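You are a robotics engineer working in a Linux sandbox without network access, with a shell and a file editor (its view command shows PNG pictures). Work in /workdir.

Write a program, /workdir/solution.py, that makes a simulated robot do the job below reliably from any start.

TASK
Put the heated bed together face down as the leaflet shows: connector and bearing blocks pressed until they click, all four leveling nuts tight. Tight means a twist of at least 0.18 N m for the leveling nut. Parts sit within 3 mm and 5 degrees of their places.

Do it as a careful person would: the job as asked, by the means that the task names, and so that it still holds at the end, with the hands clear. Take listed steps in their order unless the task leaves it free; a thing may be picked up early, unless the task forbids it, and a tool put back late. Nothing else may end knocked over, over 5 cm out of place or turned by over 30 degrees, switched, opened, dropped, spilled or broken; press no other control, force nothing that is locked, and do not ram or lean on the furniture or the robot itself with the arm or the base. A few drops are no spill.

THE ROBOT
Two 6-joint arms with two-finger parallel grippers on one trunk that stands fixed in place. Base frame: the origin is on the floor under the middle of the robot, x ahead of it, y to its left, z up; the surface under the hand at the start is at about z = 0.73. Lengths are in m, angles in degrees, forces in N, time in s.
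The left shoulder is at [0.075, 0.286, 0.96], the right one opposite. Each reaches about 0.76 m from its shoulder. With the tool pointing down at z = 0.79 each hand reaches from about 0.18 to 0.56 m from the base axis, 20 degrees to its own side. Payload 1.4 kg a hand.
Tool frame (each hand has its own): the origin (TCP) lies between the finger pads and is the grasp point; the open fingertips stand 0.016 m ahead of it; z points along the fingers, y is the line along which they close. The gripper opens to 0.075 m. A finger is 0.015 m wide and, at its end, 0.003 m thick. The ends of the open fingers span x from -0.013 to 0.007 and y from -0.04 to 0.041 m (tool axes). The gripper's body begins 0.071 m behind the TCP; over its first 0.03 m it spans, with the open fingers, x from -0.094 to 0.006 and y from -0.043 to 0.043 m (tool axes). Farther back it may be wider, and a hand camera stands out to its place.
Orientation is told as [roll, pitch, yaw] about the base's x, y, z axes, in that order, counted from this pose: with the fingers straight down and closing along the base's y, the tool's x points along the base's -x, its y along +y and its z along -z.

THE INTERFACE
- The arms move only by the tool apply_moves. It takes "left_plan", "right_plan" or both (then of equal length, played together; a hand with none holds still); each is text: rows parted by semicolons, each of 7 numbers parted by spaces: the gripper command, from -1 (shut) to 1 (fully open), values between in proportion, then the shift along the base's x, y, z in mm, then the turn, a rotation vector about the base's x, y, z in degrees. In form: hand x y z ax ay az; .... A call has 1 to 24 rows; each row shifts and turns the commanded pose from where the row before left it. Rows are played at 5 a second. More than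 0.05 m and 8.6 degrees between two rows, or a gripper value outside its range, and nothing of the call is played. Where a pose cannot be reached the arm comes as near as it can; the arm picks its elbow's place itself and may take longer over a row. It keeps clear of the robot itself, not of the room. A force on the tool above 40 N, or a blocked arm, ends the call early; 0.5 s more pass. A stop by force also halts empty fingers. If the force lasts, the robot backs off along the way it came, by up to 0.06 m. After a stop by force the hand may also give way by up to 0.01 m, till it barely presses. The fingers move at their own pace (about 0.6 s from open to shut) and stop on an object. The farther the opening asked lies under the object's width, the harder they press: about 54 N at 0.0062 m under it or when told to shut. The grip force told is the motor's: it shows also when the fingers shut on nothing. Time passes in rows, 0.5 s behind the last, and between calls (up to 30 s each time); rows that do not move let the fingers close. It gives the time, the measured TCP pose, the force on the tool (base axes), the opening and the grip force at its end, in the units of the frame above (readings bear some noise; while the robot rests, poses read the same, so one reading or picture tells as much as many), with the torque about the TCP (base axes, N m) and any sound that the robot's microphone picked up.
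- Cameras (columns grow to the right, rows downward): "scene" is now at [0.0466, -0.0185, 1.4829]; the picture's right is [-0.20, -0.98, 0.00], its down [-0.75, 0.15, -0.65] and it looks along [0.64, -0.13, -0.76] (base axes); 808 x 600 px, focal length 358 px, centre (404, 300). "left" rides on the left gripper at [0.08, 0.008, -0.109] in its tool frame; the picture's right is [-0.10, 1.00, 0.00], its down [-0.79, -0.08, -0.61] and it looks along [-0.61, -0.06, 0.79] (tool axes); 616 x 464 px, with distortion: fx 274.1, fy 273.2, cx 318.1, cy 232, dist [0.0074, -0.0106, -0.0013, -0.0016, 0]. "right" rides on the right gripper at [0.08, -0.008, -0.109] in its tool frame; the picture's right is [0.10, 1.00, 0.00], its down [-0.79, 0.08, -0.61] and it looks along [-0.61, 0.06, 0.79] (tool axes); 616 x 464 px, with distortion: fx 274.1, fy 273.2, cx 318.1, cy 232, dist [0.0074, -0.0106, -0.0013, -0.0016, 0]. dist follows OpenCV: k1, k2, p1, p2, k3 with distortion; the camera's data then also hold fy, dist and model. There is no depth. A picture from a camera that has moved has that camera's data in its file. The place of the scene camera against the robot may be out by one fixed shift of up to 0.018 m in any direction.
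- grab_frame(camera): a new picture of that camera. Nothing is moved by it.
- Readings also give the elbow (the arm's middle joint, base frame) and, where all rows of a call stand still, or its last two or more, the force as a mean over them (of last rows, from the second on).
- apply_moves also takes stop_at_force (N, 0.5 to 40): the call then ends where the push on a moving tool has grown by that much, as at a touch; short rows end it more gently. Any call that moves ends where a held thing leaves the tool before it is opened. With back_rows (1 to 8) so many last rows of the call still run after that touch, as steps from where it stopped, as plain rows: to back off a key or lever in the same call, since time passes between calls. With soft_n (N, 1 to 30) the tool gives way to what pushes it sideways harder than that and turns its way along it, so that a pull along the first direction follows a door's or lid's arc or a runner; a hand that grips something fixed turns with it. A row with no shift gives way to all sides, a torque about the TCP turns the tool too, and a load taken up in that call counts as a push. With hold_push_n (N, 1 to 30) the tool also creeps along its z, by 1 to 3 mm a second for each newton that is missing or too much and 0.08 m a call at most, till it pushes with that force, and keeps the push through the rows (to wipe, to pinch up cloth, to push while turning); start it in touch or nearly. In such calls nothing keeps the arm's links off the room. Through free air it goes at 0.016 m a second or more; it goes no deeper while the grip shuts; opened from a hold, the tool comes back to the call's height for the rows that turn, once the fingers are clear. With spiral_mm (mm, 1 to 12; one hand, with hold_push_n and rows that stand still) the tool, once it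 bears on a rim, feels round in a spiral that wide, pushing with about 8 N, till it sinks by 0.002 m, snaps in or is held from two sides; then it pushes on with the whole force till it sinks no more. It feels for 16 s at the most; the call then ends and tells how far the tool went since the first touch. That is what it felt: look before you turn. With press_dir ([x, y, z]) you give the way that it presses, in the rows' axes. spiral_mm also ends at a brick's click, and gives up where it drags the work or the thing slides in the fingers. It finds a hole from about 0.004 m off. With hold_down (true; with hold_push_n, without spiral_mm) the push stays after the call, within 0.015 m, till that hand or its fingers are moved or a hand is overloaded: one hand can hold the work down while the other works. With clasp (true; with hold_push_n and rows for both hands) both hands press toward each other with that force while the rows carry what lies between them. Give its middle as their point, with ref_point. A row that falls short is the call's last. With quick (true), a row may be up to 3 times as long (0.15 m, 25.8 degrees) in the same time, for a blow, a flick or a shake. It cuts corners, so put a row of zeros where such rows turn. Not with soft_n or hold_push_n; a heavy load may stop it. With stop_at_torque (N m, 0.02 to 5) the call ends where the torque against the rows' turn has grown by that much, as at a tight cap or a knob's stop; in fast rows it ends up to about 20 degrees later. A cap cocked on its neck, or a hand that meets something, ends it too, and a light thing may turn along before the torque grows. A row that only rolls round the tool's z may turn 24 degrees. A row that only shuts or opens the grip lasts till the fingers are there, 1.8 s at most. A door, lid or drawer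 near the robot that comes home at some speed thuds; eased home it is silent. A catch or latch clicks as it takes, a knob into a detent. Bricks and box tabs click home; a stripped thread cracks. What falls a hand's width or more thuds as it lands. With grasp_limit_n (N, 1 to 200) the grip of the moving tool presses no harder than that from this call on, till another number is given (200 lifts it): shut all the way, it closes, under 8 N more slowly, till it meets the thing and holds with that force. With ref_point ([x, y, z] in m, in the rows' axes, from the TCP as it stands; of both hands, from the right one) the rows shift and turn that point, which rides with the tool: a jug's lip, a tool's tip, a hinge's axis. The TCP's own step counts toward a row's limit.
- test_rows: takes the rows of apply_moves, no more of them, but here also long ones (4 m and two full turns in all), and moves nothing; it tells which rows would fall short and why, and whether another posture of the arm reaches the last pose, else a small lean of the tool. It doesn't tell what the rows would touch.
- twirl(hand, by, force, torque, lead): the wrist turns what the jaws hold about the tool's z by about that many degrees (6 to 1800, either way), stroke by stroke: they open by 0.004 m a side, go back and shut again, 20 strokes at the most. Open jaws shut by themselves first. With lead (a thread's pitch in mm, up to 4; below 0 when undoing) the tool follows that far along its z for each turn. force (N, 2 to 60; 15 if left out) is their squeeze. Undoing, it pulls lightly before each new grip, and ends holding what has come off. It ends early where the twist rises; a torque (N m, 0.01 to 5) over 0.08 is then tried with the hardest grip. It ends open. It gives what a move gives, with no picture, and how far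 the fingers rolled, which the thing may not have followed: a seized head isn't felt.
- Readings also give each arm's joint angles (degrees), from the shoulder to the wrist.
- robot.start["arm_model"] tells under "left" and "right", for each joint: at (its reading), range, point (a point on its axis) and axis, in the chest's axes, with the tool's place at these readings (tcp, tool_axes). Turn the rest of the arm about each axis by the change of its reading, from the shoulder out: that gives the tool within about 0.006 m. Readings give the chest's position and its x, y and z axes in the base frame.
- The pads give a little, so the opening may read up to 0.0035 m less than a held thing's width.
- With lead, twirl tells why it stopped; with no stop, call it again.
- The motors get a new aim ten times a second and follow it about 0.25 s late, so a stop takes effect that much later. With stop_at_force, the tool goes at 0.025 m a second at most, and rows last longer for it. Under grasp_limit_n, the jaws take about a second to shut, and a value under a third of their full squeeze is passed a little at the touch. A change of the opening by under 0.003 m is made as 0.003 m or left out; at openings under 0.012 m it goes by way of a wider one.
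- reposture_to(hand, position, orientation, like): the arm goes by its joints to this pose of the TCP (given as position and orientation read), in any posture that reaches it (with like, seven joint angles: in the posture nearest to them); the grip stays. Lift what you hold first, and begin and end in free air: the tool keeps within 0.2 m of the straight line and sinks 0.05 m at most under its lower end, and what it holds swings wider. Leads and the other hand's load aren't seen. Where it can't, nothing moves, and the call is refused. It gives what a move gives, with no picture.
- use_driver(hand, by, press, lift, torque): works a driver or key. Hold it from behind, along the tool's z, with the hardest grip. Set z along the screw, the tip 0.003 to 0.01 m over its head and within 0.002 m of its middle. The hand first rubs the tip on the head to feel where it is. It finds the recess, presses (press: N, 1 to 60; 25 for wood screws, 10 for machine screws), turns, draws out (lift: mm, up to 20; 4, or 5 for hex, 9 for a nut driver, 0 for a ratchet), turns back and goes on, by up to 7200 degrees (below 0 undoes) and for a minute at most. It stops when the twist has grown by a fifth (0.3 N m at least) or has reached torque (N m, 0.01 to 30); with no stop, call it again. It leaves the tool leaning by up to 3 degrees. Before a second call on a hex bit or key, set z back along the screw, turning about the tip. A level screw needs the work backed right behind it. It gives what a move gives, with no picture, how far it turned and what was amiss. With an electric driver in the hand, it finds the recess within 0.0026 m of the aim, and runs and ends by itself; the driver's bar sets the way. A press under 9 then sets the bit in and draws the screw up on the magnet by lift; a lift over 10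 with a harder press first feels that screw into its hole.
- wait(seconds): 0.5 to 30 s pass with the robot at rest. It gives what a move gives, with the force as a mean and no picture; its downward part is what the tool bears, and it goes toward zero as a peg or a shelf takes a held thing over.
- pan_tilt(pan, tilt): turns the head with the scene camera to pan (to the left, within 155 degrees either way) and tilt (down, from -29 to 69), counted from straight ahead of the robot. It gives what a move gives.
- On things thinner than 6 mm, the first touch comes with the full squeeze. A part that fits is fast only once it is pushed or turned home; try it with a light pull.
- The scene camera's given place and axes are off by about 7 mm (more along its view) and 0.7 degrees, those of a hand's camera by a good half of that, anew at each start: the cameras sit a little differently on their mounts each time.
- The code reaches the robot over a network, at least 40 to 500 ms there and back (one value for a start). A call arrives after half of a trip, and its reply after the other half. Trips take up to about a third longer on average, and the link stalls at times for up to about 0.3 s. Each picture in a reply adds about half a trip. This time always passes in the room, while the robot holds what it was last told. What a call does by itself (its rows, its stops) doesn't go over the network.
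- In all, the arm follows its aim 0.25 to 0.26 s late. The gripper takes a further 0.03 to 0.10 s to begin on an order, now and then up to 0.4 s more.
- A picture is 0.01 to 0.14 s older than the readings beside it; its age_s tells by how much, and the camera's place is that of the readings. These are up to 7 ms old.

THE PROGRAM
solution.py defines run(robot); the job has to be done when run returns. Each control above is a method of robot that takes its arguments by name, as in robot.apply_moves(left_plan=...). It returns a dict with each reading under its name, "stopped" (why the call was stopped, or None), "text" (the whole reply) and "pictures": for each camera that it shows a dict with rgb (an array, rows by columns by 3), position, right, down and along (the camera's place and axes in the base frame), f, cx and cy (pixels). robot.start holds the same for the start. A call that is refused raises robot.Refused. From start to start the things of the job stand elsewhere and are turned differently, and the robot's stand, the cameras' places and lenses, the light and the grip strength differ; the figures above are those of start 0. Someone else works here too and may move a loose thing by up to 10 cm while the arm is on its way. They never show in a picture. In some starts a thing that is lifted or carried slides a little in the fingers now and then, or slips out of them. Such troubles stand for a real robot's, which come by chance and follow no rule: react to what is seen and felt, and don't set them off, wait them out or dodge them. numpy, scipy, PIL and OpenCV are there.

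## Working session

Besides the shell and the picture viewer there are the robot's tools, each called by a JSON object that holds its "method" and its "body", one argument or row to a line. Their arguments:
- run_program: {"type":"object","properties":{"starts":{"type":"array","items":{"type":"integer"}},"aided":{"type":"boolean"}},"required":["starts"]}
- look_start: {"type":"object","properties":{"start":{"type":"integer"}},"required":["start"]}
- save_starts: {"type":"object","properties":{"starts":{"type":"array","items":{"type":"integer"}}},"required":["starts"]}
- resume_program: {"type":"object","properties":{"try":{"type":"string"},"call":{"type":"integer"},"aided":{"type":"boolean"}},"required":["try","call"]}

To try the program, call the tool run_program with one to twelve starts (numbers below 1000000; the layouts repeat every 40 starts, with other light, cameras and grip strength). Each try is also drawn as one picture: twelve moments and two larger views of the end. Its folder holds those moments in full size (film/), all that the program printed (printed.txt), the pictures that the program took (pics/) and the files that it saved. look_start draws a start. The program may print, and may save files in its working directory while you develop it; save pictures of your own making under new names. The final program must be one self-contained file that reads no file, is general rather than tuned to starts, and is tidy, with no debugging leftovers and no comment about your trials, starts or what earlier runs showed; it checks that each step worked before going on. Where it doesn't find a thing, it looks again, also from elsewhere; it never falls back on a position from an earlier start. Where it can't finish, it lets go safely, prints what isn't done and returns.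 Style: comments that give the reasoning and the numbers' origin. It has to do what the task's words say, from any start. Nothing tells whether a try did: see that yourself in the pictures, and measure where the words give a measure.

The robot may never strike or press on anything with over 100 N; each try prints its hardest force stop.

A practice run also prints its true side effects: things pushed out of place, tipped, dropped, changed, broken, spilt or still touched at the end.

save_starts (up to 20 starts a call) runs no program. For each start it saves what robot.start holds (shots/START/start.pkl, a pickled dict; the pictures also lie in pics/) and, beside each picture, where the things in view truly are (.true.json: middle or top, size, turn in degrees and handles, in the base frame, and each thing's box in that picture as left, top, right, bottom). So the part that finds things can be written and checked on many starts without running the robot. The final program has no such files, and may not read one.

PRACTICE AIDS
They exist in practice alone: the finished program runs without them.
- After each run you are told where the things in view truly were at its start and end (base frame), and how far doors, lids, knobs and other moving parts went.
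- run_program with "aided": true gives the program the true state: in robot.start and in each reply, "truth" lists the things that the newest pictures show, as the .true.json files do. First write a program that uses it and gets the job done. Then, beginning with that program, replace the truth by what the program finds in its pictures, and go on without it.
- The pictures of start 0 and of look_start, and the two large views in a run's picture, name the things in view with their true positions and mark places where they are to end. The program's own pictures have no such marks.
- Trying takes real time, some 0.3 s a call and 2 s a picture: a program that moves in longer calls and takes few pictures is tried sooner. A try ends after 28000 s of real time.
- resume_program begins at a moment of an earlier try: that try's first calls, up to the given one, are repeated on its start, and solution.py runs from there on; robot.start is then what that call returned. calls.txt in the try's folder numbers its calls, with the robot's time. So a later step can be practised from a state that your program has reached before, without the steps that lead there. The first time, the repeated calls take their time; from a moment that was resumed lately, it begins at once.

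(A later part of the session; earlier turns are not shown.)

```bash
cd /workdir; cat src/40_finding.py src/50_moves.py
```

```text
# ---------------------------------------------------------------------------
# Finding the parts: first as spots in a view from above that is put together
# from several pictures, then exactly, by fitting their edges.
# ---------------------------------------------------------------------------

CELL = 2.5 * MM
MAP_X, MAP_Y = np.meshgrid(np.arange(0.17, 0.84, CELL), np.arange(-0.6, 0.6, CELL), indexing="ij")


def from_above(views, heights, images):
    """Lays images(view), a list of them, onto the table's map and averages over the views, the sharper ones
    counting more. Gives the maps, and where any view saw the table."""
    points = np.stack([MAP_X, MAP_Y, heights + 0 * MAP_X], -1).astype(np.float32)
    total, weights = 0, 0
    for view in views:
        pixels, ray = view.project(points).astype(np.float32), view.eye - points
        distance = np.linalg.norm(ray, axis=-1)
        weight = view.shows(pixels) * (ray[..., 2] / distance) ** 3 / distance
        total = total + np.array([sample(image.astype(np.float32), pixels) for image in images(view)]) * weight
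        weights = weights + weight
    return (total / np.maximum(weights, 1e-9)).astype(np.float32), weights > 0.2


def outline_match(image, shape, turns, band):
    """The pose on the map where the image is highest in a band within the shape's outline and lowest in one
    around it, and that contrast."""
    n = int((shape.radius + band) / CELL) + 2
    best, cells = (-np.inf, None), np.stack(np.mgrid[-n:n + 1, -n:n + 1], -1).reshape(-1, 2) * CELL
    for turn in turns:
        points = np.c_[cells, np.full(len(cells), shape.corners[:, 2].min() + 2 * MM)] @ rot_z(turn)
        inside = (shape.distance(points) < 0).reshape(2 * n + 1, -1).astype(np.uint8)
        square = np.ones((2 * round(band / CELL) + 1,) * 2, np.uint8)
        inner, outer = inside - cv2.erode(inside, square), cv2.dilate(inside, square) - inside
        scores = cv2.filter2D(image, -1, (inner / inner.sum() - outer / outer.sum()).astype(np.float32))
        i = np.unravel_index(scores.argmax(), scores.shape)
        best = max(best, (scores[i], pose(rot_z(turn), (MAP_X[i], MAP_Y[i], BOARD_Z))), key=lambda b: b[0])
    return best[::-1]


def find_board(views):
    (green,), _ = from_above(views, BOARD_Z, lambda view: [ramp(view.greenness(), 0.05, 0.15)])
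    T, _ = outline_match(green, BOARD, rad(np.arange(0, 180, 4)), 25 * MM)
    T, contrast = outline_match(green, BOARD, heading(T) + rad(np.arange(-4, 4.1, 0.4)), 8 * MM)
    if contrast < 0.3:
        raise Trouble("the work board is not to be seen")
    return T if T[0, 1] > 0 else T @ pose(rot_z(np.pi))


def ground(board, points):
    """The height of the board or the table under these points."""
    local = apply(inverse(board), points)
    return np.where((np.abs(local[..., :2]) < BOARD_HALF).all(-1), BOARD_Z, TABLE_Z)


def spots(views, board, kinds):
    """For each kind, the places that have its colour and size, as (strength, point), the clearest first."""
    def images(view):
        red, blue, light = view.colours
        return [view.tint(kind) for kind in kinds] + [ramp(blue + 0.15 * red, 0.1, -0.2) * ramp(red, 0.3, 0.5), light]

    def disc(image, inner, outer):
        distance = np.hypot(*np.mgrid[-16:17, -16:17]) * CELL
        kernel = ((distance >= inner) & (distance < outer)).astype(np.float32)
        return cv2.filter2D(image, -1, kernel / kernel.sum())

    heights = ground(board, np.stack([MAP_X, MAP_Y, 0 * MAP_X], -1)) + 10 * MM
    (*maps, brass, light), seen = from_above(views, heights, images)
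    # Just behind the board stands the leaflet, with pictures of all the parts.
    local = apply(inverse(board), np.stack([MAP_X, MAP_Y, 0 * MAP_X], -1))
    seen &= local[..., 1] < 0.185
    found = {}
    for kind, image in zip(kinds, maps):
        if kind is CARRIAGE:
            T, contrast = outline_match(image * seen, kind.shape, rad(np.arange(0, 180, 5)), 10 * MM)
            found[kind] = [(contrast, T[:3, 3] + 12 * MM * UP)]
            continue
        around = disc(image, 1.3 * kind.spot, 2 * kind.spot)
        strength = disc(image, 0, kind.spot) - 1.5 * around
        if kind is NUT:  # shadows are dark, too, but have no brass in the middle
            strength = (strength + around) * ramp(disc(brass, 0, 7 * MM) - disc(brass, 9 * MM, 16 * MM), -0.03, 0.1)
        if kind is CONNECTOR:  # on the white table only its shading gives it away
            even = cv2.medianBlur(np.clip(light * 100 + 128, 0, 255).astype(np.uint8), 21) / 100 - 1.28
            uneven = np.minimum(np.abs(light - even), 0.3).astype(np.float32)
            shading = disc(uneven, 0, 1.3 * kind.spot) - disc(uneven, 2 * kind.spot, 3 * kind.spot)
            strength = np.maximum(strength, 4 * shading * ramp(disc(image, 0, 1.5 * kind.spot), 0.5, 0.8))
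        strength = strength * seen
        peaks = np.argwhere((strength >= cv2.dilate(strength, np.ones((11, 11)))) & (strength > 0.08))
        found[kind] = sorted(((strength[i, j], np.array([MAP_X[i, j], MAP_Y[i, j], heights[i, j]])) for i, j in peaks),
                             key=lambda spot: -spot[0])
    return found


class Sight:
    """One picture, prepared for fitting one kind of part. blockers: (shape, pose) of what may hide it."""

    def __init__(self, view, kind, blockers=()):
        self.view, self.shape, self.blockers = view, kind.shape, blockers
        self.tint = view.tint(kind).astype(np.float32)
        self.near_tint = 0.3 + 0.7 * cv2.dilate(self.tint, np.ones((5, 5)))
        smooth = blurred(view.rgb, 0.6)
        self.slopes = [cv2.Sobel(smooth, -1, dx, 1 - dx, scale=1 / 8) for dx in (1, 0)]

    def edges(self, T):
        """The edge points in sight, with their pixels and normals; and which lie on the outline, where the
        normal points outwards."""
        view, eye = self.view, apply(inverse(T), self.view.eye)
        points, tangents = self.shape.edges(eye)
        world = apply(T, points)
        pixels = view.project(world)
        keep = view.shows(pixels) & ~self.shape.hides(points, eye, -0.15 * MM)
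        for shape, place in self.blockers:
            keep &= ~shape.hides(apply(inverse(place), world), apply(inverse(place), view.eye), -0.3 * MM)
        points, tangents, pixels = points[keep], tangents[keep], pixels[keep]
        rays = unit(points - eye)
        sideways = unit(np.cross(rays, tangents))
        normals = unit(view.project(apply(T, points + 0.1 * MM * tangents)) - pixels) @ [[0, -1], [1, 0]]
        normals *= np.sign(((view.project(apply(T, points + 0.1 * MM * sideways)) - pixels) * normals).sum(1))[:, None]
        left, right = (self.shape.hides(points + s * MM * sideways + 0.2 * rays, eye, 0) for s in (1, -1))
        normals[left & ~right] *= -1
        return points, pixels, normals, left != right

    def crossing(self, pixels, normals):
        """How strongly the colour changes across these edges and not along them, 0 to 1."""
        gx, gy = (sample(slope, pixels) for slope in self.slopes)
        nx, ny = normals[..., :1], normals[..., 1:]
        across, along = np.linalg.norm(gx * nx + gy * ny, axis=-1), np.linalg.norm(gx * ny - gy * nx, axis=-1)
        return np.maximum(across - along, 0) / (across + 12) * sample(self.near_tint, pixels)

    def match(self, T, shifts):
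        """How well the part at T fits the picture for each of these shifts in pixels, about 0 to 1."""
        _, pixels, normals, outline = self.edges(T)
        if outline.sum() < 8:
            return np.zeros(len(shifts))
        if len(shifts) > 1:
            pixels, normals, outline = (a[::len(a) // 70 + 1] for a in (pixels, normals, outline))
        at = pixels + shifts[:, None]
        inside, outside = (sample(self.tint, (at + s * normals)[:, outline]) for s in (-2.5, 2.5))
        return self.crossing(at, normals).mean(1) + 0.3 * (inside - 0.7 * outside).mean(1)

    def edge_points(self, T, reach):
        """For each edge point, the clearest change of colour within reach pixels; as a group for fit_pose."""
        points, pixels, normals, _ = self.edges(T)
        s = np.arange(-reach - 0.75, reach + 0.76, 0.25)
        at = pixels[:, None] + normals[:, None] * s[:, None]
        profiles = sample(self.view.rgb, at, cv2.INTER_CUBIC)
        slope = np.linalg.norm(profiles[:, 4:] - profiles[:, :-4], axis=2)
        a, b, c = slope[:, :-2], slope[:, 1:-1], slope[:, 2:]
        worth = ((b >= a) & (b > c) & (b > 7)) * np.sqrt(b) * np.exp(-(s[3:-3] / reach) ** 2)
        worth = worth * sample(self.near_tint, at[:, 3:-3])
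        pick = np.arange(len(points)), worth.argmax(1)
        offset = s[3:-3][pick[1]] + 0.125 * (a - c)[pick] / np.minimum((a - 2 * b + c)[pick], -1e-6)
        found = worth[pick] > 0
        targets = pixels + normals * offset[:, None]
        return self.view, inverse(self.view.pose), points[found], targets[found], normals[found]


def refine(sights, expected, doubt, start=None, reaches=(4, 3, 2, 1.5, 1.5)):
    """The pose that fits the edges best, given its expected value and covariance (about the part's middle);
    and how well it fits."""
    middle = pose(p=sights[0].shape.centre)
    step = np.zeros(6) if start is None else difference(start @ middle, expected @ middle)
    for reach in reaches:
        T = moved(expected @ middle, step) @ inverse(middle)
        groups = [sight.edge_points(T, reach) for sight in sights]
        groups = [(view, into, points - middle[:3, 3], *rest) for view, into, points, *rest in groups]
        step, _, _ = fit_pose(expected @ middle, doubt, step, groups, reach / 3, rounds=2)
    T = moved(expected @ middle, step) @ inverse(middle)
    return T, np.mean([sight.match(T, np.zeros((1, 2)))[0] for sight in sights])


def spread(shift, turn, axes=np.eye(3), lever=np.zeros(3)):
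    """A pose's covariance from its doubts along and about these axes, in mm and degrees.
    lever: from the point about which the thing turns to its middle."""
    A = np.kron(np.eye(2), axes)
    A[:3, 3:] = np.cross(axes.T, lever).T
    return A @ np.diag(np.r_[np.multiply(shift, (MM,) * 3), rad(np.multiply(turn, (1,) * 3))] ** 2) @ A.T


def likely_poses(sights, turns, point, reach, count):
    """Tries the part in each of these turns within reach of the point. Gives the best few poses."""
    centre, tried = sights[0].shape.centre, []
    for R in turns:
        T, score = pose(R, point - R @ centre), 0
        normal, wanted = np.diag([1e-3, 1e-3, 0.02]), np.zeros(3)  # with one picture, the height stays
        for sight in sights:
            size = sight.view.pixel_size(point)
            steps = np.arange(-reach / size, reach / size + 1, 2)
            shifts = np.stack(np.meshgrid(steps, steps), -1).reshape(-1, 2)
            scores = sight.match(T, shifts)
            score += scores.max()
            J = (sight.view.project(point + MM * np.eye(3)) - sight.view.project(point)).T / MM * size
            normal, wanted = normal + J.T @ J, wanted + J.T @ shifts[scores.argmax()] * size
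        tried.append((score, shifted(T, np.linalg.solve(normal, wanted))))
    best = []
    for _, T in sorted(tried, key=lambda t: -t[0]):
        if len(best) < count and all(norm(difference(T, other)[3:]) > rad(16) for other in best):
            best.append(T)
    return best


def board_edge(board, point):
    """How far the point lies outside the board's nearest edge, and that edge's outward direction."""
    local = apply(inverse(board), point)[:2]
    beyond = np.abs(local) - BOARD_HALF
    axis = beyond.argmax()
    return beyond[axis], board[:3, axis] * np.sign(local[axis])


def laid_flat(kind, T):
    """T turned about the part's middle into the rest that it is within 7 degrees of; None if there is none."""
    for rest in kind.rests:
        up = T[:3, :3] @ rest[2]
        if not kind.period and abs(rest[2, 2]) < 0.5:  # a round part may lie on any line of its side
            up = unit(UP - T[:3, 2] * T[2, 2])
        if angle_between(up, UP) < rad(7):
            return turned(T, turn_onto(up, UP), apply(T, kind.shape.centre))
    return None


def headings(kind, rest, step):
    """The turns about the vertical that make a difference to a part that lies this way."""
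    span = kind.period if abs(rest[2, 2]) > 0.99 else np.pi if kind in (SHORT_SPACER, TALL_SPACER) else 2 * np.pi
    return np.arange(0, max(span - 1e-6, 1e-6), step)


def sunk(kind, T, board):
    """Whether the part would stick in the board or the table, by more than both are known to."""
    points = apply(T, kind.shape.points)
    inside = (np.abs(apply(inverse(board), points)[:, :2]) < BOARD_HALF - 6 * MM).all(1)
    return (points[:, 2] < np.where(inside, BOARD_Z, TABLE_Z) - 4 * MM).any()


def fit_part(kind, views, board, point, blockers, thorough):
    """The pose of a part that lies near the point, and how well that fits the pictures. Parts lie flat or lean
    on the board's edge; thorough also tries further from the point, and leaning any way."""
    sights, leans = [Sight(view, kind, blockers) for view in views], [np.eye(3)]
    beyond, outward = board_edge(board, point)
    if thorough:
        leans += [rot(rot_z(a)[0] * rad(27)) for a in rad(np.arange(0, 360, 72))]
    elif abs(beyond) < kind.shape.radius + 6 * MM and kind is not CARRIAGE:
        leans += [rot(np.cross(UP, outward) * rad(lean)) for lean in (18, 36)]
    step, fits = min(rad(15), 4 * MM / kind.shape.radius) * (1.5 if thorough else 1), []
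    for rests in (kind.rests[:1], kind.rests[1:]):  # the other rests are tried unless upright fits beyond doubt
        turns = [lean @ rot_z(turn) @ rest for rest in rests for turn in headings(kind, rest, step) for lean in leans]
        if turns and not any(score > 0.8 for _, score in fits):
            starts = likely_poses(sights, turns, point, (22 if thorough else 11) * MM, 5)
            for T, score in (refine(sights, start, spread(4, 12)) for start in starts):
                fits.append((T, score * (0.6 if sunk(kind, T, board) else 1)))
    T, score = max(fits, key=lambda fit: fit[1])
    flat = laid_flat(kind, T)
    if flat is None:
        return T, score
    # What all but lies flat does lie flat, and then the fit has only three unknowns.
    sink = ground(board, apply(flat, kind.shape.centre)) - lowest(kind, flat)
    flat = shifted(flat, sink * UP * (abs(sink) < 2.5 * MM))
    level = refine(sights, flat, spread((2, 2, 0.7), (0.3, 0.3, 5)), reaches=(2, 1.5, 1.5))
    return level if level[1] > 0.85 * score else (T, score)


# ---------------------------------------------------------------------------
# Getting about. One arm works at a time while the other waits at its side.
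# ---------------------------------------------------------------------------

# The assembly's top is at 0.795; nothing else on the table is as tall.
SAFE_Z = 0.812
# The plate that carries both arms: it reaches 0.16 m ahead, at a height of 0.89 m.
STAND_FRONT, STAND_HALF_WIDTH, STAND_TOP = 0.19, 0.47, 0.93
ARM_STAND = Shape([(0, 165, -450, 450, 880, 910)], step=100)


def tool_axes(azimuth, tilt, lean=0.0):
    """Fingers down with the camera looking towards azimuth, then tilted that way, then leaned sideways."""
    return rot_z(azimuth) @ rot_y(-tilt) @ rot_x(lean) @ POINTING_DOWN


def bearing(arm, point):
    return math.atan2(point[1] - ARM_BASE[arm.side][1], point[0] - ARM_BASE[arm.side][0])


def hand_points(T, opening=FULL_OPENING):
    return apply(T, gripper_points(round(opening / MM))[0])


def hits_stand(points):
    return ((points[:, 0] < STAND_FRONT) & (np.abs(points[:, 1]) < STAND_HALF_WIDTH) & (points[:, 2] < STAND_TOP)).any()


def eased(n):
    """n shares of a way that begins and ends gently."""
    t = np.arange(1, n + 1) / n
    return 0.5 * t + 0.5 * t * t * (3 - 2 * t)


def straight(arm, goal, step=8 * MM, **options):
    """Takes the tool along a straight way, by about that step a row."""
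    start = arm.tool()
    gap = difference(goal, start)
    n = int(max(norm(gap[:3]) / step, norm(gap[3:]) / rad(6))) + 1
    return arm.glide([arm.reach(moved(start, gap * t)) for t in eased(n)], **options)


def rise(arm, height):
    """Straight up as far as the reach allows."""
    start = arm.tool()
    way = [arm.solve(shifted(start, height * t * UP), -RESERVE) for t in eased(int(height / (8 * MM)) + 1)]
    arm.glide([arm.q] + [q for q in way if q is not None])


def travel(arm, q, load=np.zeros((0, 3))):
    """Goes to these joints over the top of everything. load: the corners of what is held, in the tool's axes."""
    points = np.vstack([gripper_points(round(arm.opening / MM))[0], load])

    def lifted(q, z):
        """The shoulder is drawn back until the hand is high enough, which no reach can hinder."""
        for _ in range(4):
            T = arm.tool(arm.state(q))
            world = apply(T, points)
            short = max(z - world[:, 2].min(), 0.02 * hits_stand(world))
            if short < 2 * MM:
                break
            q = q - np.eye(6)[1] * short / max(0.2, norm((T[:3, 3] - ARM_BASE[arm.side])[:2]))
        return q

    def risen(q):
        """The way straight up from these joints to the safe height."""
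        T = arm.tool(arm.state(q))
        height = SAFE_Z - apply(T, points)[:, 2].min()
        n = int(height / (15 * MM)) + 1 if height > 4 * MM else 0
        way = [arm.solve(shifted(T, UP * height * t), -RESERVE) for t in eased(n)]
        return [q] + [p for p in way if p is not None]

    up, down = risen(arm.q), risen(q)[::-1]
    gap = down[0] - up[-1]
    shift = difference(chain(arm.side, down[0])[0], chain(arm.side, up[-1])[0])
    n = int(max(np.abs(gap).max() / rad(6), norm(shift[:3]) / 0.03, norm(shift[3:]) / rad(6))) + 1
    across = [lifted(up[-1] + gap * t, SAFE_Z) for t in eased(n)]
    if not arm.glide(up[1:] + across + down[1:] + [q], free=True):
        raise Trouble(f"the {arm.side} arm was stopped on its way: {arm.reply['stopped']}")
    if arm.adrift or (np.abs(arm.q - q) > 1.5 * LAG + rad(0.5)).any():
        arm.anchor(q)


def park(arm):
    """Beside the table's near corner, out of the scene camera's way and of the other arm's."""
    out = 1 if arm.side == "left" else -1
    q = arm.reach(pose(tool_axes(out * rad(15), 0), (0.29, out * 0.43, 0.96)))
    if np.abs(q - arm.q).max() > rad(5):
        travel(arm, q)


def viewpoints(arm, point, aside, least):
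    """Joints and camera poses that show the point from the safe height and at least that far off, by the angle
    aside clear of the fingertips."""
    out = []
    for turn, tilt in itertools.product(rad(np.arange(-75, 76, 25)), rad(np.arange(-24, 41, 8))):
        T = pose(tool_axes(bearing(arm, point) + turn, tilt))
        eye = (T @ arm.mount)[:3, 3]
        ray = rot(T[:3, 1] * aside) @ unit(-eye)
        nearest = (SAFE_Z + 2 * MM - hand_points(T)[:, 2].min() + eye[2] - point[2]) / max(-ray[2], 0.05)
        for distance in max(nearest, least) + np.array([0, 0.04, 0.09]):
            there = shifted(T, point - distance * ray - eye)
            q = arm.solve(there)
            if distance < 0.45 and q is not None and not hits_stand(hand_points(there)):
                out.append((q, there @ arm.mount))
                break
    return out
```

```bash
cd /workdir; cat src/60_cell.py src/65_survey.py src/70_grasps.py
```

```text
# ---------------------------------------------------------------------------
# The work place: what is where, and looking.
# ---------------------------------------------------------------------------

class Cell:
    def __init__(self, robot):
        self.robot = robot
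        self.arms = {side: Arm(robot, side) for side in SIDES}
        self.gauge = self.board = self.working = None
        self.hold = None     # the part in a hand
        self.loose = []      # the parts that lie about
        self.doubtful = []   # those of them that have to be looked at anew
        self.mounted = []    # the parts that are in place, with their poses on the plate
        self.fixtures = []   # (shape, pose) of what else is in the way
        self.mishaps = []    # (arm, its tool's pose) at which something has gone wrong

    @property
    def plate(self):
        return self.gauge.plate

    def assembly(self, but=None):
        return [(PLATE, self.plate)] + [(p.kind.shape, self.plate @ p.pose) for p in self.mounted if p is not but]

    def things(self, but=None):
        """(shape, pose) of all that is on the table."""
        loose = [(part.kind.shape, part.pose) for part in self.loose if part is not but]
        return [(BOARD, self.board), (LEAFLET, self.board)] + self.fixtures + self.assembly() + loose

    def nearer_arm(self, point):
        return self.arms["left" if point[1] > 0 else "right"]

    def use(self, arm):
        park(self.arms[SIDES[1 - SIDES.index(arm.side)]])
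        self.working = arm
        return arm

    def scene(self):
        for arm in self.arms.values():
            park(arm)
        return View(self.robot.grab_frame(camera="scene")["pictures"]["scene"])

    def snap(self, arm):
        """A hand camera's picture, posed by the arm's model, with the hand's own outline marked."""
        view = View(self.robot.grab_frame(camera=arm.side)["pictures"][arm.side])
        view.arm, view.state, view.opening = arm, arm.state(), arm.opening
        self.mark_hand(view)
        return view

    def mark_hand(self, view):
        view.pose, view.tool = view.arm.camera(view.state), view.arm.tool(view.state)
        view.free[3:-3, 3:-3] = 1
        for side in (1, -1):
            view.cover(apply(view.tool, finger(view.opening, side) * MM), 3 if view.arm.calibrated else 14)
        view.cover(apply(view.tool, np.array(list(itertools.product((-94, 8), (-45, 45), (-58, -75)))) * MM), 6)

    def spot_plate(self):
        """The plate's rough pose from the scene camera, which looks other ways if the plate does not show."""
        for pan, tilt in ((0, 60), (15, 50), (-15, 68)):
            self.robot.pan_tilt(pan=pan, tilt=tilt)
            view = self.scene()
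            T, contrast = search_plate(view)
            if contrast > 0.35:
                return T @ pose(rot_z(socket_side(view, T).argmax() * np.pi / 2))
        raise Trouble("the bed plate is not to be seen")

    def settle_socket(self, views):
        scores = sum(socket_side(view, self.plate) for view in views)
        self.gauge.plate = self.plate @ pose(rot_z(scores.argmax() * np.pi / 2))

    def gauge_poses(self, arm):
        """Joints from which the plate is in view, drawn so that they differ as much as working poses do."""
        random, centre, out = np.random.default_rng(1), self.plate[:3, 3], []
        camera = View(self.robot.start["pictures"][arm.side])
        for _ in range(3000):
            turn, tilt, lean = rad(random.uniform((-80, -25, -25), (80, 35, 25)))
            place = np.r_[centre[:2] + random.uniform((-0.36, -0.33), (0.0, 0.33)), random.uniform(0.85, 0.95)]
            T = pose(tool_axes(bearing(arm, place) + turn, tilt, lean), place)
            camera.pose = T @ arm.mount
            pixel = camera.project(centre)
            if 130 < pixel[0] < 490 and 60 < pixel[1] < 215 and norm(camera.eye - centre) < 0.4:
                q, points = arm.solve(T, rad(3)), hand_points(T)
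                if q is not None and points[:, 2].min() > SAFE_Z + 0.02 and not hits_stand(points - (0.02, 0, 0.02)):
                    out.append(q)
        return out

    def calibrate(self):
        """Shows each camera the plate from nine poses, each as unlike the earlier ones as can be."""
        self.gauge, views = Gauge(self.arms, self.spot_plate()), []
        for arm in self.arms.values():
            poses, visited, good = np.array(self.gauge_poses(self.use(arm))), [], 0
            while good < 9:
                if len(visited) > 16 or not len(poses):
                    raise Trouble(f"the {arm.side} camera does not see the plate well enough")
                weights = (2, 1, 1, 1.5, 1.5, 0.7)  # for how far each joint ranges
                apart = [np.linalg.norm((poses - q) * weights, axis=1) for q in visited]
                worth = np.min(apart, axis=0) if visited else -np.linalg.norm(poses - poses.mean(0), axis=1) * 5
                visited.append(poses[(worth - 0.15 * np.abs(poses - arm.q).max(1)).argmax()])
                travel(arm, visited[-1])
                views.append(self.snap(arm))
                good += bool(self.gauge.update(arm, views[-1]))
            arm.calibrated = True
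        # The first pictures were weighed about a poor guess, so all are gone through once more.
        self.gauge.forget()
        for view in views:
            self.mark_hand(view)
            self.gauge.update(view.arm, view)
        for view in views:
            self.mark_hand(view)
        self.settle_socket(views)
        self.board = find_board(views)

    def look(self, arm, held=(), strained=False, at_plate=False):
        """A picture from where the arm is; the plate, if in view, sets it and the arm's model right.
        held: (shape, pose) of what is in the hand. strained: the arm bears on something, and so is bent.
        at_plate: the work is at the plate, which may therefore have been pushed."""
        view = self.snap(arm)
        covers = [(PLATE, pose(p=-2 * MM * UP))] + [(part.kind.shape, part.pose) for part in self.mounted]
        covers += [(shape, inverse(self.plate) @ T) for shape, T in held]
        carriage = next((part.pose for part in self.mounted if part.kind is CARRIAGE), None)
        view.on_plate = self.gauge.update(arm, view, covers, carriage, strained)
        if view.on_plate is None and at_plate:
            before = self.gauge.covariance.copy()
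            self.gauge.loosen(5 * MM, rad(4))
            view.on_plate = self.gauge.update(arm, view, covers, carriage, strained)
            if not view.on_plate:
                self.gauge.covariance = before
        return view

    def look_at(self, arm, point, earlier=(), distance=0.0):
        """A picture of the point from a side that the earlier pictures did not take: a close one, or from that
        distance one of all around it."""
        screens = [(shape, inverse(T)) for shape, T in self.assembly()
                   if shape.distance(apply(inverse(T), [point]))[0] > 4 * MM]

        def cost(option):
            q, eye = option[0], option[1][:3, 3]
            apart = min([angle_between(eye - point, view.eye - point) for view in earlier] + [rad(50)])
            hidden = any(shape.hides(apply(T, [point]), apply(T, eye), 3 * MM)[0] for shape, T in screens)
            slant = abs(angle_between(eye - point, UP) - rad(20 if distance else 35))
            return norm(eye - point) + 0.1 * slant - 0.3 * apart + 0.03 * norm(q - arm.q) + 0.3 * hidden

        for aside in rad([22, 8] if distance else [8, 28]):
            options = viewpoints(arm, point, aside, distance)
            if options:
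                travel(self.use(arm), min(options, key=cost)[0])
                return self.look(arm)
        raise Trouble(f"the {arm.side} camera cannot be brought near {point.round(2)}")

    def check_plate(self):
        """Makes sure where the plate lies, even if it has been moved far."""
        for shift, turn in ((3, 3), (12, 8), (12, 3)):
            anew = (shift, turn) == (12, 3)
            if anew:
                T = self.spot_plate()
                quarters = round((heading(self.plate) - heading(T)) / (np.pi / 2))
                self.gauge.plate = T @ pose(rot_z(quarters * np.pi / 2))
            self.gauge.loosen(shift * MM, rad(turn))
            views, centre = [], self.plate[:3, 3]
            for _ in range(2):
                views.append(self.look_at(self.nearer_arm(centre), centre, views, 0.26))
            if all(view.on_plate for view in views):
                if anew and not self.mounted:
                    self.settle_socket(views)
                return
        raise Trouble("the bed plate is not to be made out")


# ---------------------------------------------------------------------------
# Keeping track of the loose parts, which may also be dropped or moved by others.
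# ---------------------------------------------------------------------------

FITS = 0.38  # a part's edges match with 0.5 to 1, anything else with under 0.2


def missing(cell, kind):
    return kind.count - sum(part.kind is kind for part in cell.loose + cell.mounted)


def known_parts(cell):
    return cell.loose + [Part(part.kind, cell.plate @ part.pose) for part in cell.mounted]


def examine(cell, kind, point, thorough=False):
    """Looks closely at the point from two sides. If that leaves a doubt, or with thorough shows nothing, also from
    a third. A part of this kind that is there is entered among the loose ones and returned."""
    arm = cell.nearer_arm(point)
    blockers = [(shape, T) for shape, T in cell.assembly() if norm(T[:3, 3] - point) < shape.radius + 0.06]
    views = [cell.look_at(arm, point)]
    for last in (False, True):
        views.append(cell.look_at(arm, point, views))
        T, score = fit_part(kind, views, cell.board, point, blockers, last)
        part = Part(kind, T)
        P('examine', kind.name, last, score, point * 1e3, part.centre * 1e3, 'tilt', deg(angle_between(T[:3, 2], UP)), truth_gap(cell, part)); shot(views[-1], kind, T, f'ex {score:.2f}')  #D
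        if any(p.kind is kind and norm(p.centre - part.centre) < 10 * MM for p in known_parts(cell)):
            return None
        if score > (FITS if last else FITS + 0.1):
            cell.loose.append(part)
            if kind is CARRIAGE and not cell.fixtures:
                cell.fixtures.append((RAILS, T))
            return part
        if score < 0.22 and not thorough:
            break
    return None


def overview(cell, attempt):
    """Three wide pictures of each half of the board and what lies round it; at each attempt from elsewhere."""
    random, views = np.random.default_rng(attempt), []
    for out, arm in zip((-1, 1), cell.arms.values()):
        for x, y in ((0.08, -0.14), (0.31, -0.13), (0.2, 0.08)):
            point = apply(cell.board, np.r_[(out * x, y) + random.uniform(-0.06, 0.06, 2) * (attempt > 0), 0])
            point[0] = max(point[0], 0.28)
            if viewpoints(arm, point, rad(22), 0.3):
                views.append(cell.look_at(arm, point, distance=0.3))
    return views


def survey(cell, attempts=2):
    """Brings the list of loose parts up to date. Parts that still show where they were are taken as unmoved."""
    for attempt in range(len(cell.mishaps), len(cell.mishaps) + attempts):
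        kinds = [kind for kind in KINDS if sum(part.kind is kind for part in cell.mounted) < kind.count]
        found = spots(overview(cell, attempt), cell.board, kinds) if kinds else {}
        for kind, candidates in found.items():
            places = [point for _, point in candidates]
            P('spots', kind.name, [(round(float(s), 2), *(p[:2] * 1e3).round().astype(int).tolist()) for s, p in candidates[:kind.count + 2]])  #D
            for part in [part for part in cell.loose if part.kind is kind]:
                if part in cell.doubtful or all(norm((point - part.centre)[:2]) > 15 * MM for point in places):
                    cell.loose.remove(part)
                    places.insert(0, part.centre)
            misses = []
            for point in places:
                taken = [p for p in known_parts(cell) if norm((p.centre - point)[:2]) < (p.kind.spot or 0.02) + 5 * MM]
                if missing(cell, kind) and len(misses) < 4 and not taken:
                    if all(norm(point - other) > 10 * MM for other in misses):
                        if not examine(cell, kind, point, thorough=attempt > 0):
                            misses.append(point)
        cell.doubtful = []
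        if not any(missing(cell, kind) for kind in KINDS):
            return


# ---------------------------------------------------------------------------
# Choosing how to hold a part. One grip has to suit both where it lies and where
# it goes; if none does, the part is set down in between, the other way up, turned,
# or where the other arm can take it.
# ---------------------------------------------------------------------------

class Terrain:
    """What stands on the table, as maps with cells of 1 mm: for each height, how far it is to the nearest thing
    that reaches higher. Things count as solid right down, so where the hand has room it can also come and go
    straight from above. things: (shape, pose)."""

    CORNER, CELLS = np.array([0.05, -0.65]), (850, 1300)

    def __init__(self, things):
        solids = [apply(T, solid) for shape, T in [*things, (ARM_STAND, np.eye(4))] for solid in shape.solids]
        tops = np.array([max(round(2 * solid[:, 2].max() / MM) * MM / 2, TABLE_Z + MM) for solid in solids])
        self.levels, free = np.r_[TABLE_Z, np.unique(tops)], np.ones(self.CELLS, np.uint8)
        self.maps = np.zeros((len(self.levels) + 1, *self.CELLS), np.uint8)  # in half mm
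        self.maps[-1] = 255
        for i in range(len(self.levels) - 1, 0, -1):
            for solid in itertools.compress(solids, tops == self.levels[i]):
                outline = ((solid[:, :2] - self.CORNER)[:, ::-1] / MM * 16).round().astype(np.int32, order="C")
                cv2.fillConvexPoly(free, cv2.convexHull(outline), 0, shift=4)
            self.maps[i] = cv2.convertScaleAbs(cv2.distanceTransform(free, cv2.DIST_L2, 5), alpha=2)

    def distance(self, points):
        cells = np.clip(((points[..., :2] - self.CORNER) / MM).round(), 0, np.subtract(self.CELLS, 1)).astype(int)
        return self.maps[np.searchsorted(self.levels, points[..., 2]), cells[..., 0], cells[..., 1]] * (MM / 2)

    def room(self, tools, opening):
        """For an array of tool poses, by how much the hand could be off sideways without touching anything."""
        points, beside, below = gripper_points(round(opening / MM))
        rooms = []
        for T in np.array_split(np.asarray(tools), len(tools) // 1000 + 1):
            world = points @ T[:, :3, :3].transpose(0, 2, 1) + T[:, None, :3, 3] - below[:, None] * UP
            rooms.append((self.distance(world) - beside).min(1))
        return np.concatenate(rooms)

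    def best_opening(self, T, width):
        """The opening that leaves the fingers most room inside and outside, and that room."""
        openings = np.minimum(width + np.array([4, 6, 8, 11, 14, 18, 23, 28]) * MM, FULL_OPENING)
        rooms = np.array([self.room([T], opening)[0] for opening in openings])
        best = (rooms + 0.1 * openings).argmax()
        return openings[best], rooms[best]


class Grips:
    """All ways to pinch a kind of part, as arrays by pinch and by the tool's tilt about the closing line.
    tool: the tool's pose on the part. point, width: what is pinched. cost: less is firmer."""

    TILTS = rad(np.arange(0, 360, 6))

    def __init__(self, kind):
        pinches = []
        for turn, width, points in kind.holds:
            skin, _, _ = gripper_points(round(width + 6))
            for (point, cost), side, past in itertools.product(points.items(), (0, 180), (2.5, 4.5, 7, 10)):
                if side and not kind.period:
                    continue
                axes = [tool_axes(rad(turn + side), tilt) for tilt in self.TILTS]
                tools = np.array([pose(R, (point - (16 - past) * R[:, 2]) * MM) for R in axes])  # tips that far past
                clear = [kind.shape.distance(apply(T, skin)).min() > 2 * MM for T in tools]
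                pinches.append((tools, np.array(point) * MM, width * MM, np.where(clear, cost + 4 / past, np.inf)))
        self.tool, self.point, self.width, self.cost = map(np.array, zip(*pinches))


grips_for = functools.lru_cache(None)(Grips)


def twins(kind, T):
    """The poses in which the part looks the same as at T. For round parts, those with their y about level."""
    if not kind.period:
        T = T @ pose(rot_z(math.atan2(T[2, 1], T[2, 0])))
    poses = [T @ pose(rot_z(turn)) for turn in np.arange(0, 2 * np.pi - 1e-6, kind.period or rad(15))]
    if kind in (SHORT_SPACER, TALL_SPACER) and T[2, 2] < 0.9:
        poses += [P @ pose(rot_x(np.pi), 2 * kind.shape.centre) for P in poses]
    return [P for P in poses if kind.period or abs(P[2, 1]) < 0.25]


def posture_costs(arm, tools):
    """For an array of tool poses: infinite unless the arm can be there and 35 mm above; else a cost that grows
    near the joints' limits, and as the wrist leaves its stiffest place, which is over the fingertips."""
    q = np.array([arm.joints(tools), arm.joints(shifted(tools, 35 * MM * UP))])
    spare = np.nan_to_num(np.minimum(q - JOINT_LOW, JOINT_HIGH - q), nan=-1).min(0)
    slant = np.arccos(np.clip(-tools[:, 2, :3] @ unit(WRIST_TO_TCP), -1, 1))
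    costs = (np.exp(-spare / rad(12)).sum(1) + (slant / rad(30)) ** 2 + (q[0, :, 4] / rad(45)) ** 2
             + (tools[:, 2, 1] / 0.2) ** 2)
    return np.where((spare > 0).all(1), costs, np.inf)


def stance_costs(cell, kind, poses, terrain, gaps, weight):
    """What it costs to have the hand on the part at these poses, by arm, pose, pinch and tilt.
    gaps: between pad and part, in mm; the best counts. weight: how much the arm's posture matters."""
    grips, poses = grips_for(kind), np.array(poses)
    costs = np.full((2, len(poses), *grips.cost.shape), np.inf, np.float32)
    for i, (tools, width) in enumerate(zip(grips.tool, grips.width)):
        # Beyond a tilt of 53 degrees the camera is in the table.
        upward = poses[:, 2, :3] @ tools[:, :3, 1:3]
        tilt, at = np.nonzero((upward[..., 1] < -0.6) & (np.abs(upward[..., 0]) < 0.55) & (grips.cost[i, :, None] < 99))
        T = poses[at] @ tools[tilt]
        postures = np.array([posture_costs(arm, T) * weight for arm in cell.arms.values()])
        for arm, failed in cell.mishaps[-4:]:
            postures[SIDES.index(arm.side)] += (T[:, :3, :3] * failed[:3, :3]).sum((1, 2)) > 1 + 2 * math.cos(rad(20))
        some = np.isfinite(postures).any(0)
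        room = np.max([terrain.room(T[some], min(width + 2 * gap * MM, FULL_OPENING)) for gap in gaps], axis=0)
        tight = np.where(room > MM, 3 * np.exp((MM - room) / (1.5 * MM)) + 0.5 * np.exp(-room / (8 * MM)), np.inf)
        costs[:, at[some], i, tilt[some]] = postures[:, some] + tight
    return costs


def free_places(cell, kind, terrain):
    """Level places with room around them, spread over what the arms reach well. They are on the board or on
    the 9 cm of table before it, as other things may lie further off."""
    local = np.stack(np.meshgrid(np.arange(-0.34, 0.341, 0.01), np.arange(-0.24, 0.141, 0.01), 0), -1).reshape(-1, 3)
    points = apply(cell.board, local)
    points[:, 2] = ground(cell.board, points)
    room = terrain.distance(points + MM * UP) - kind.shape.radius
    usable = (np.abs((np.abs(local[:, :2]) - BOARD_HALF).max(1)) > kind.shape.radius + 8 * MM) & (room > 14 * MM)
    # The white connector is seen better on the board than on the white table.
    costs = np.where(usable, -2 * np.minimum(room, 0.05) + 0.02 * (kind is CONNECTOR) * (points[:, 2] < BOARD_Z), 9)
    wishes = [(0.33, 0)] + [(x, out * y) for x, y in ((0.36, 0.08), (0.34, 0.2), (0.45, 0.22), (0.42, 0.34))
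                            for out in (1, -1)]
    best = {(costs + np.linalg.norm(points[:, :2] - wish, axis=1)).argmin() for wish in wishes}
    return [points[i] for i in sorted(best) if usable[i]]


def stations(cell, kind, terrain):
    """The poses in which a part can be set down; and for each the number of its station, which twins share."""
    poses, numbers = [], []
    for place, rest in itertools.product(free_places(cell, kind, terrain), kind.rests):
        for turn in headings(kind, rest, rad(30)):
            T = pose(rot_z(turn) @ rest)
            T = shifted(T, place - np.r_[apply(T, kind.shape.centre)[:2], lowest(kind, T)])
            number = len(poses)
            poses += twins(kind, T)
            numbers += [number] * (len(poses) - number)
    return np.array(poses), np.array(numbers)


class Carry:
    """One move of a part. start, goal: its poses. final: the goal is the one asked for, not a station."""

    def __init__(self, arm, grips, pinch, tilt, start, goal, final, cost):
        self.arm, self.start, self.goal, self.final, self.cost = arm, start, goal, final, cost
        self.tool, self.point, self.width = grips.tool[pinch, tilt], grips.point[pinch], grips.width[pinch]


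# The hand can tilt by 48 degrees one way and 36 the other before it meets the table, not quite enough to stand
# a part up. So a part may be set down leaning by one or two steps of tilt, from which it drops onto its foot.
LEANS = {0: 0.0, 1: 0.6, -1: 0.6, 2: 1.8, -2: 1.8}


def next_carry(cell, part, goals=None, reserved=(), regrip_cost=1.5):
    """The first carry on the cheapest way to one of the goal poses, by way of three stations at most. Without
    goals, the part only has to get off the reserved things."""
    kind, grips, starts = part.kind, grips_for(part.kind), twins(part.kind, part.pose)
    takes = stance_costs(cell, kind, starts, Terrain(cell.things()), (4, 7, 11), 0.4)
    terrain = Terrain(cell.things(part) + list(reserved))
    finals = stance_costs(cell, kind, goals, terrain, (2,), 1.0) if goals else np.full_like(takes, np.inf)
    first, direct = takes.min(1) + grips.cost, finals.min(1)
    onward = direct  # by arm and grip: the cost of all that follows once the part is held that way
    if not (first + direct).min() < (direct + grips.cost).min() + regrip_cost + 1.5:
        poses, numbers = stations(cell, kind, terrain)
        if len(poses):
            stances = stance_costs(cell, kind, poses, terrain, (8,), 0.4)
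            puts = functools.reduce(np.minimum, (np.roll(stances, -lean, -1) + cost for lean, cost in LEANS.items()))
            puts += np.where(poses[:, 2, 2] > 0.99, regrip_cost, regrip_cost + 0.5)[:, None, None]
            for _ in range(3):
                rest = np.full(len(poses), np.inf if goals else 0.0)
                np.minimum.at(rest, numbers, (stances + (grips.cost + onward)[:, None]).min((0, 2, 3)))
                via = puts + rest[numbers, None, None].astype(np.float32)
                onward = np.minimum(direct, via.min(1))
    a, pinch, tilt = best = np.unravel_index((first + onward).argmin(), first.shape)
    if not np.isfinite((first + onward)[best]):
        raise Trouble(f"no grip brings the {kind.name} to its place")
    final = bool(direct[best] <= onward[best])
    if final:
        goal = goals[finals[a, :, pinch, tilt].argmin()]
    else:
        at = via[a, :, pinch, tilt].argmin()
        lean = min(LEANS, key=lambda n: stances[a, at, pinch, (tilt + n) % len(Grips.TILTS)] + LEANS[n])
        goal = poses[at] @ grips.tool[pinch, (tilt + lean) % len(Grips.TILTS)] @ inverse(grips.tool[pinch, tilt])
        goal = shifted(goal, (lowest(kind, poses[at]) - lowest(kind, goal)) * UP)
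    start = starts[takes[a, :, pinch, tilt].argmin()]
    return Carry(cell.arms[SIDES[a]], grips, pinch, tilt, start, goal, final, (first + onward)[best])
```

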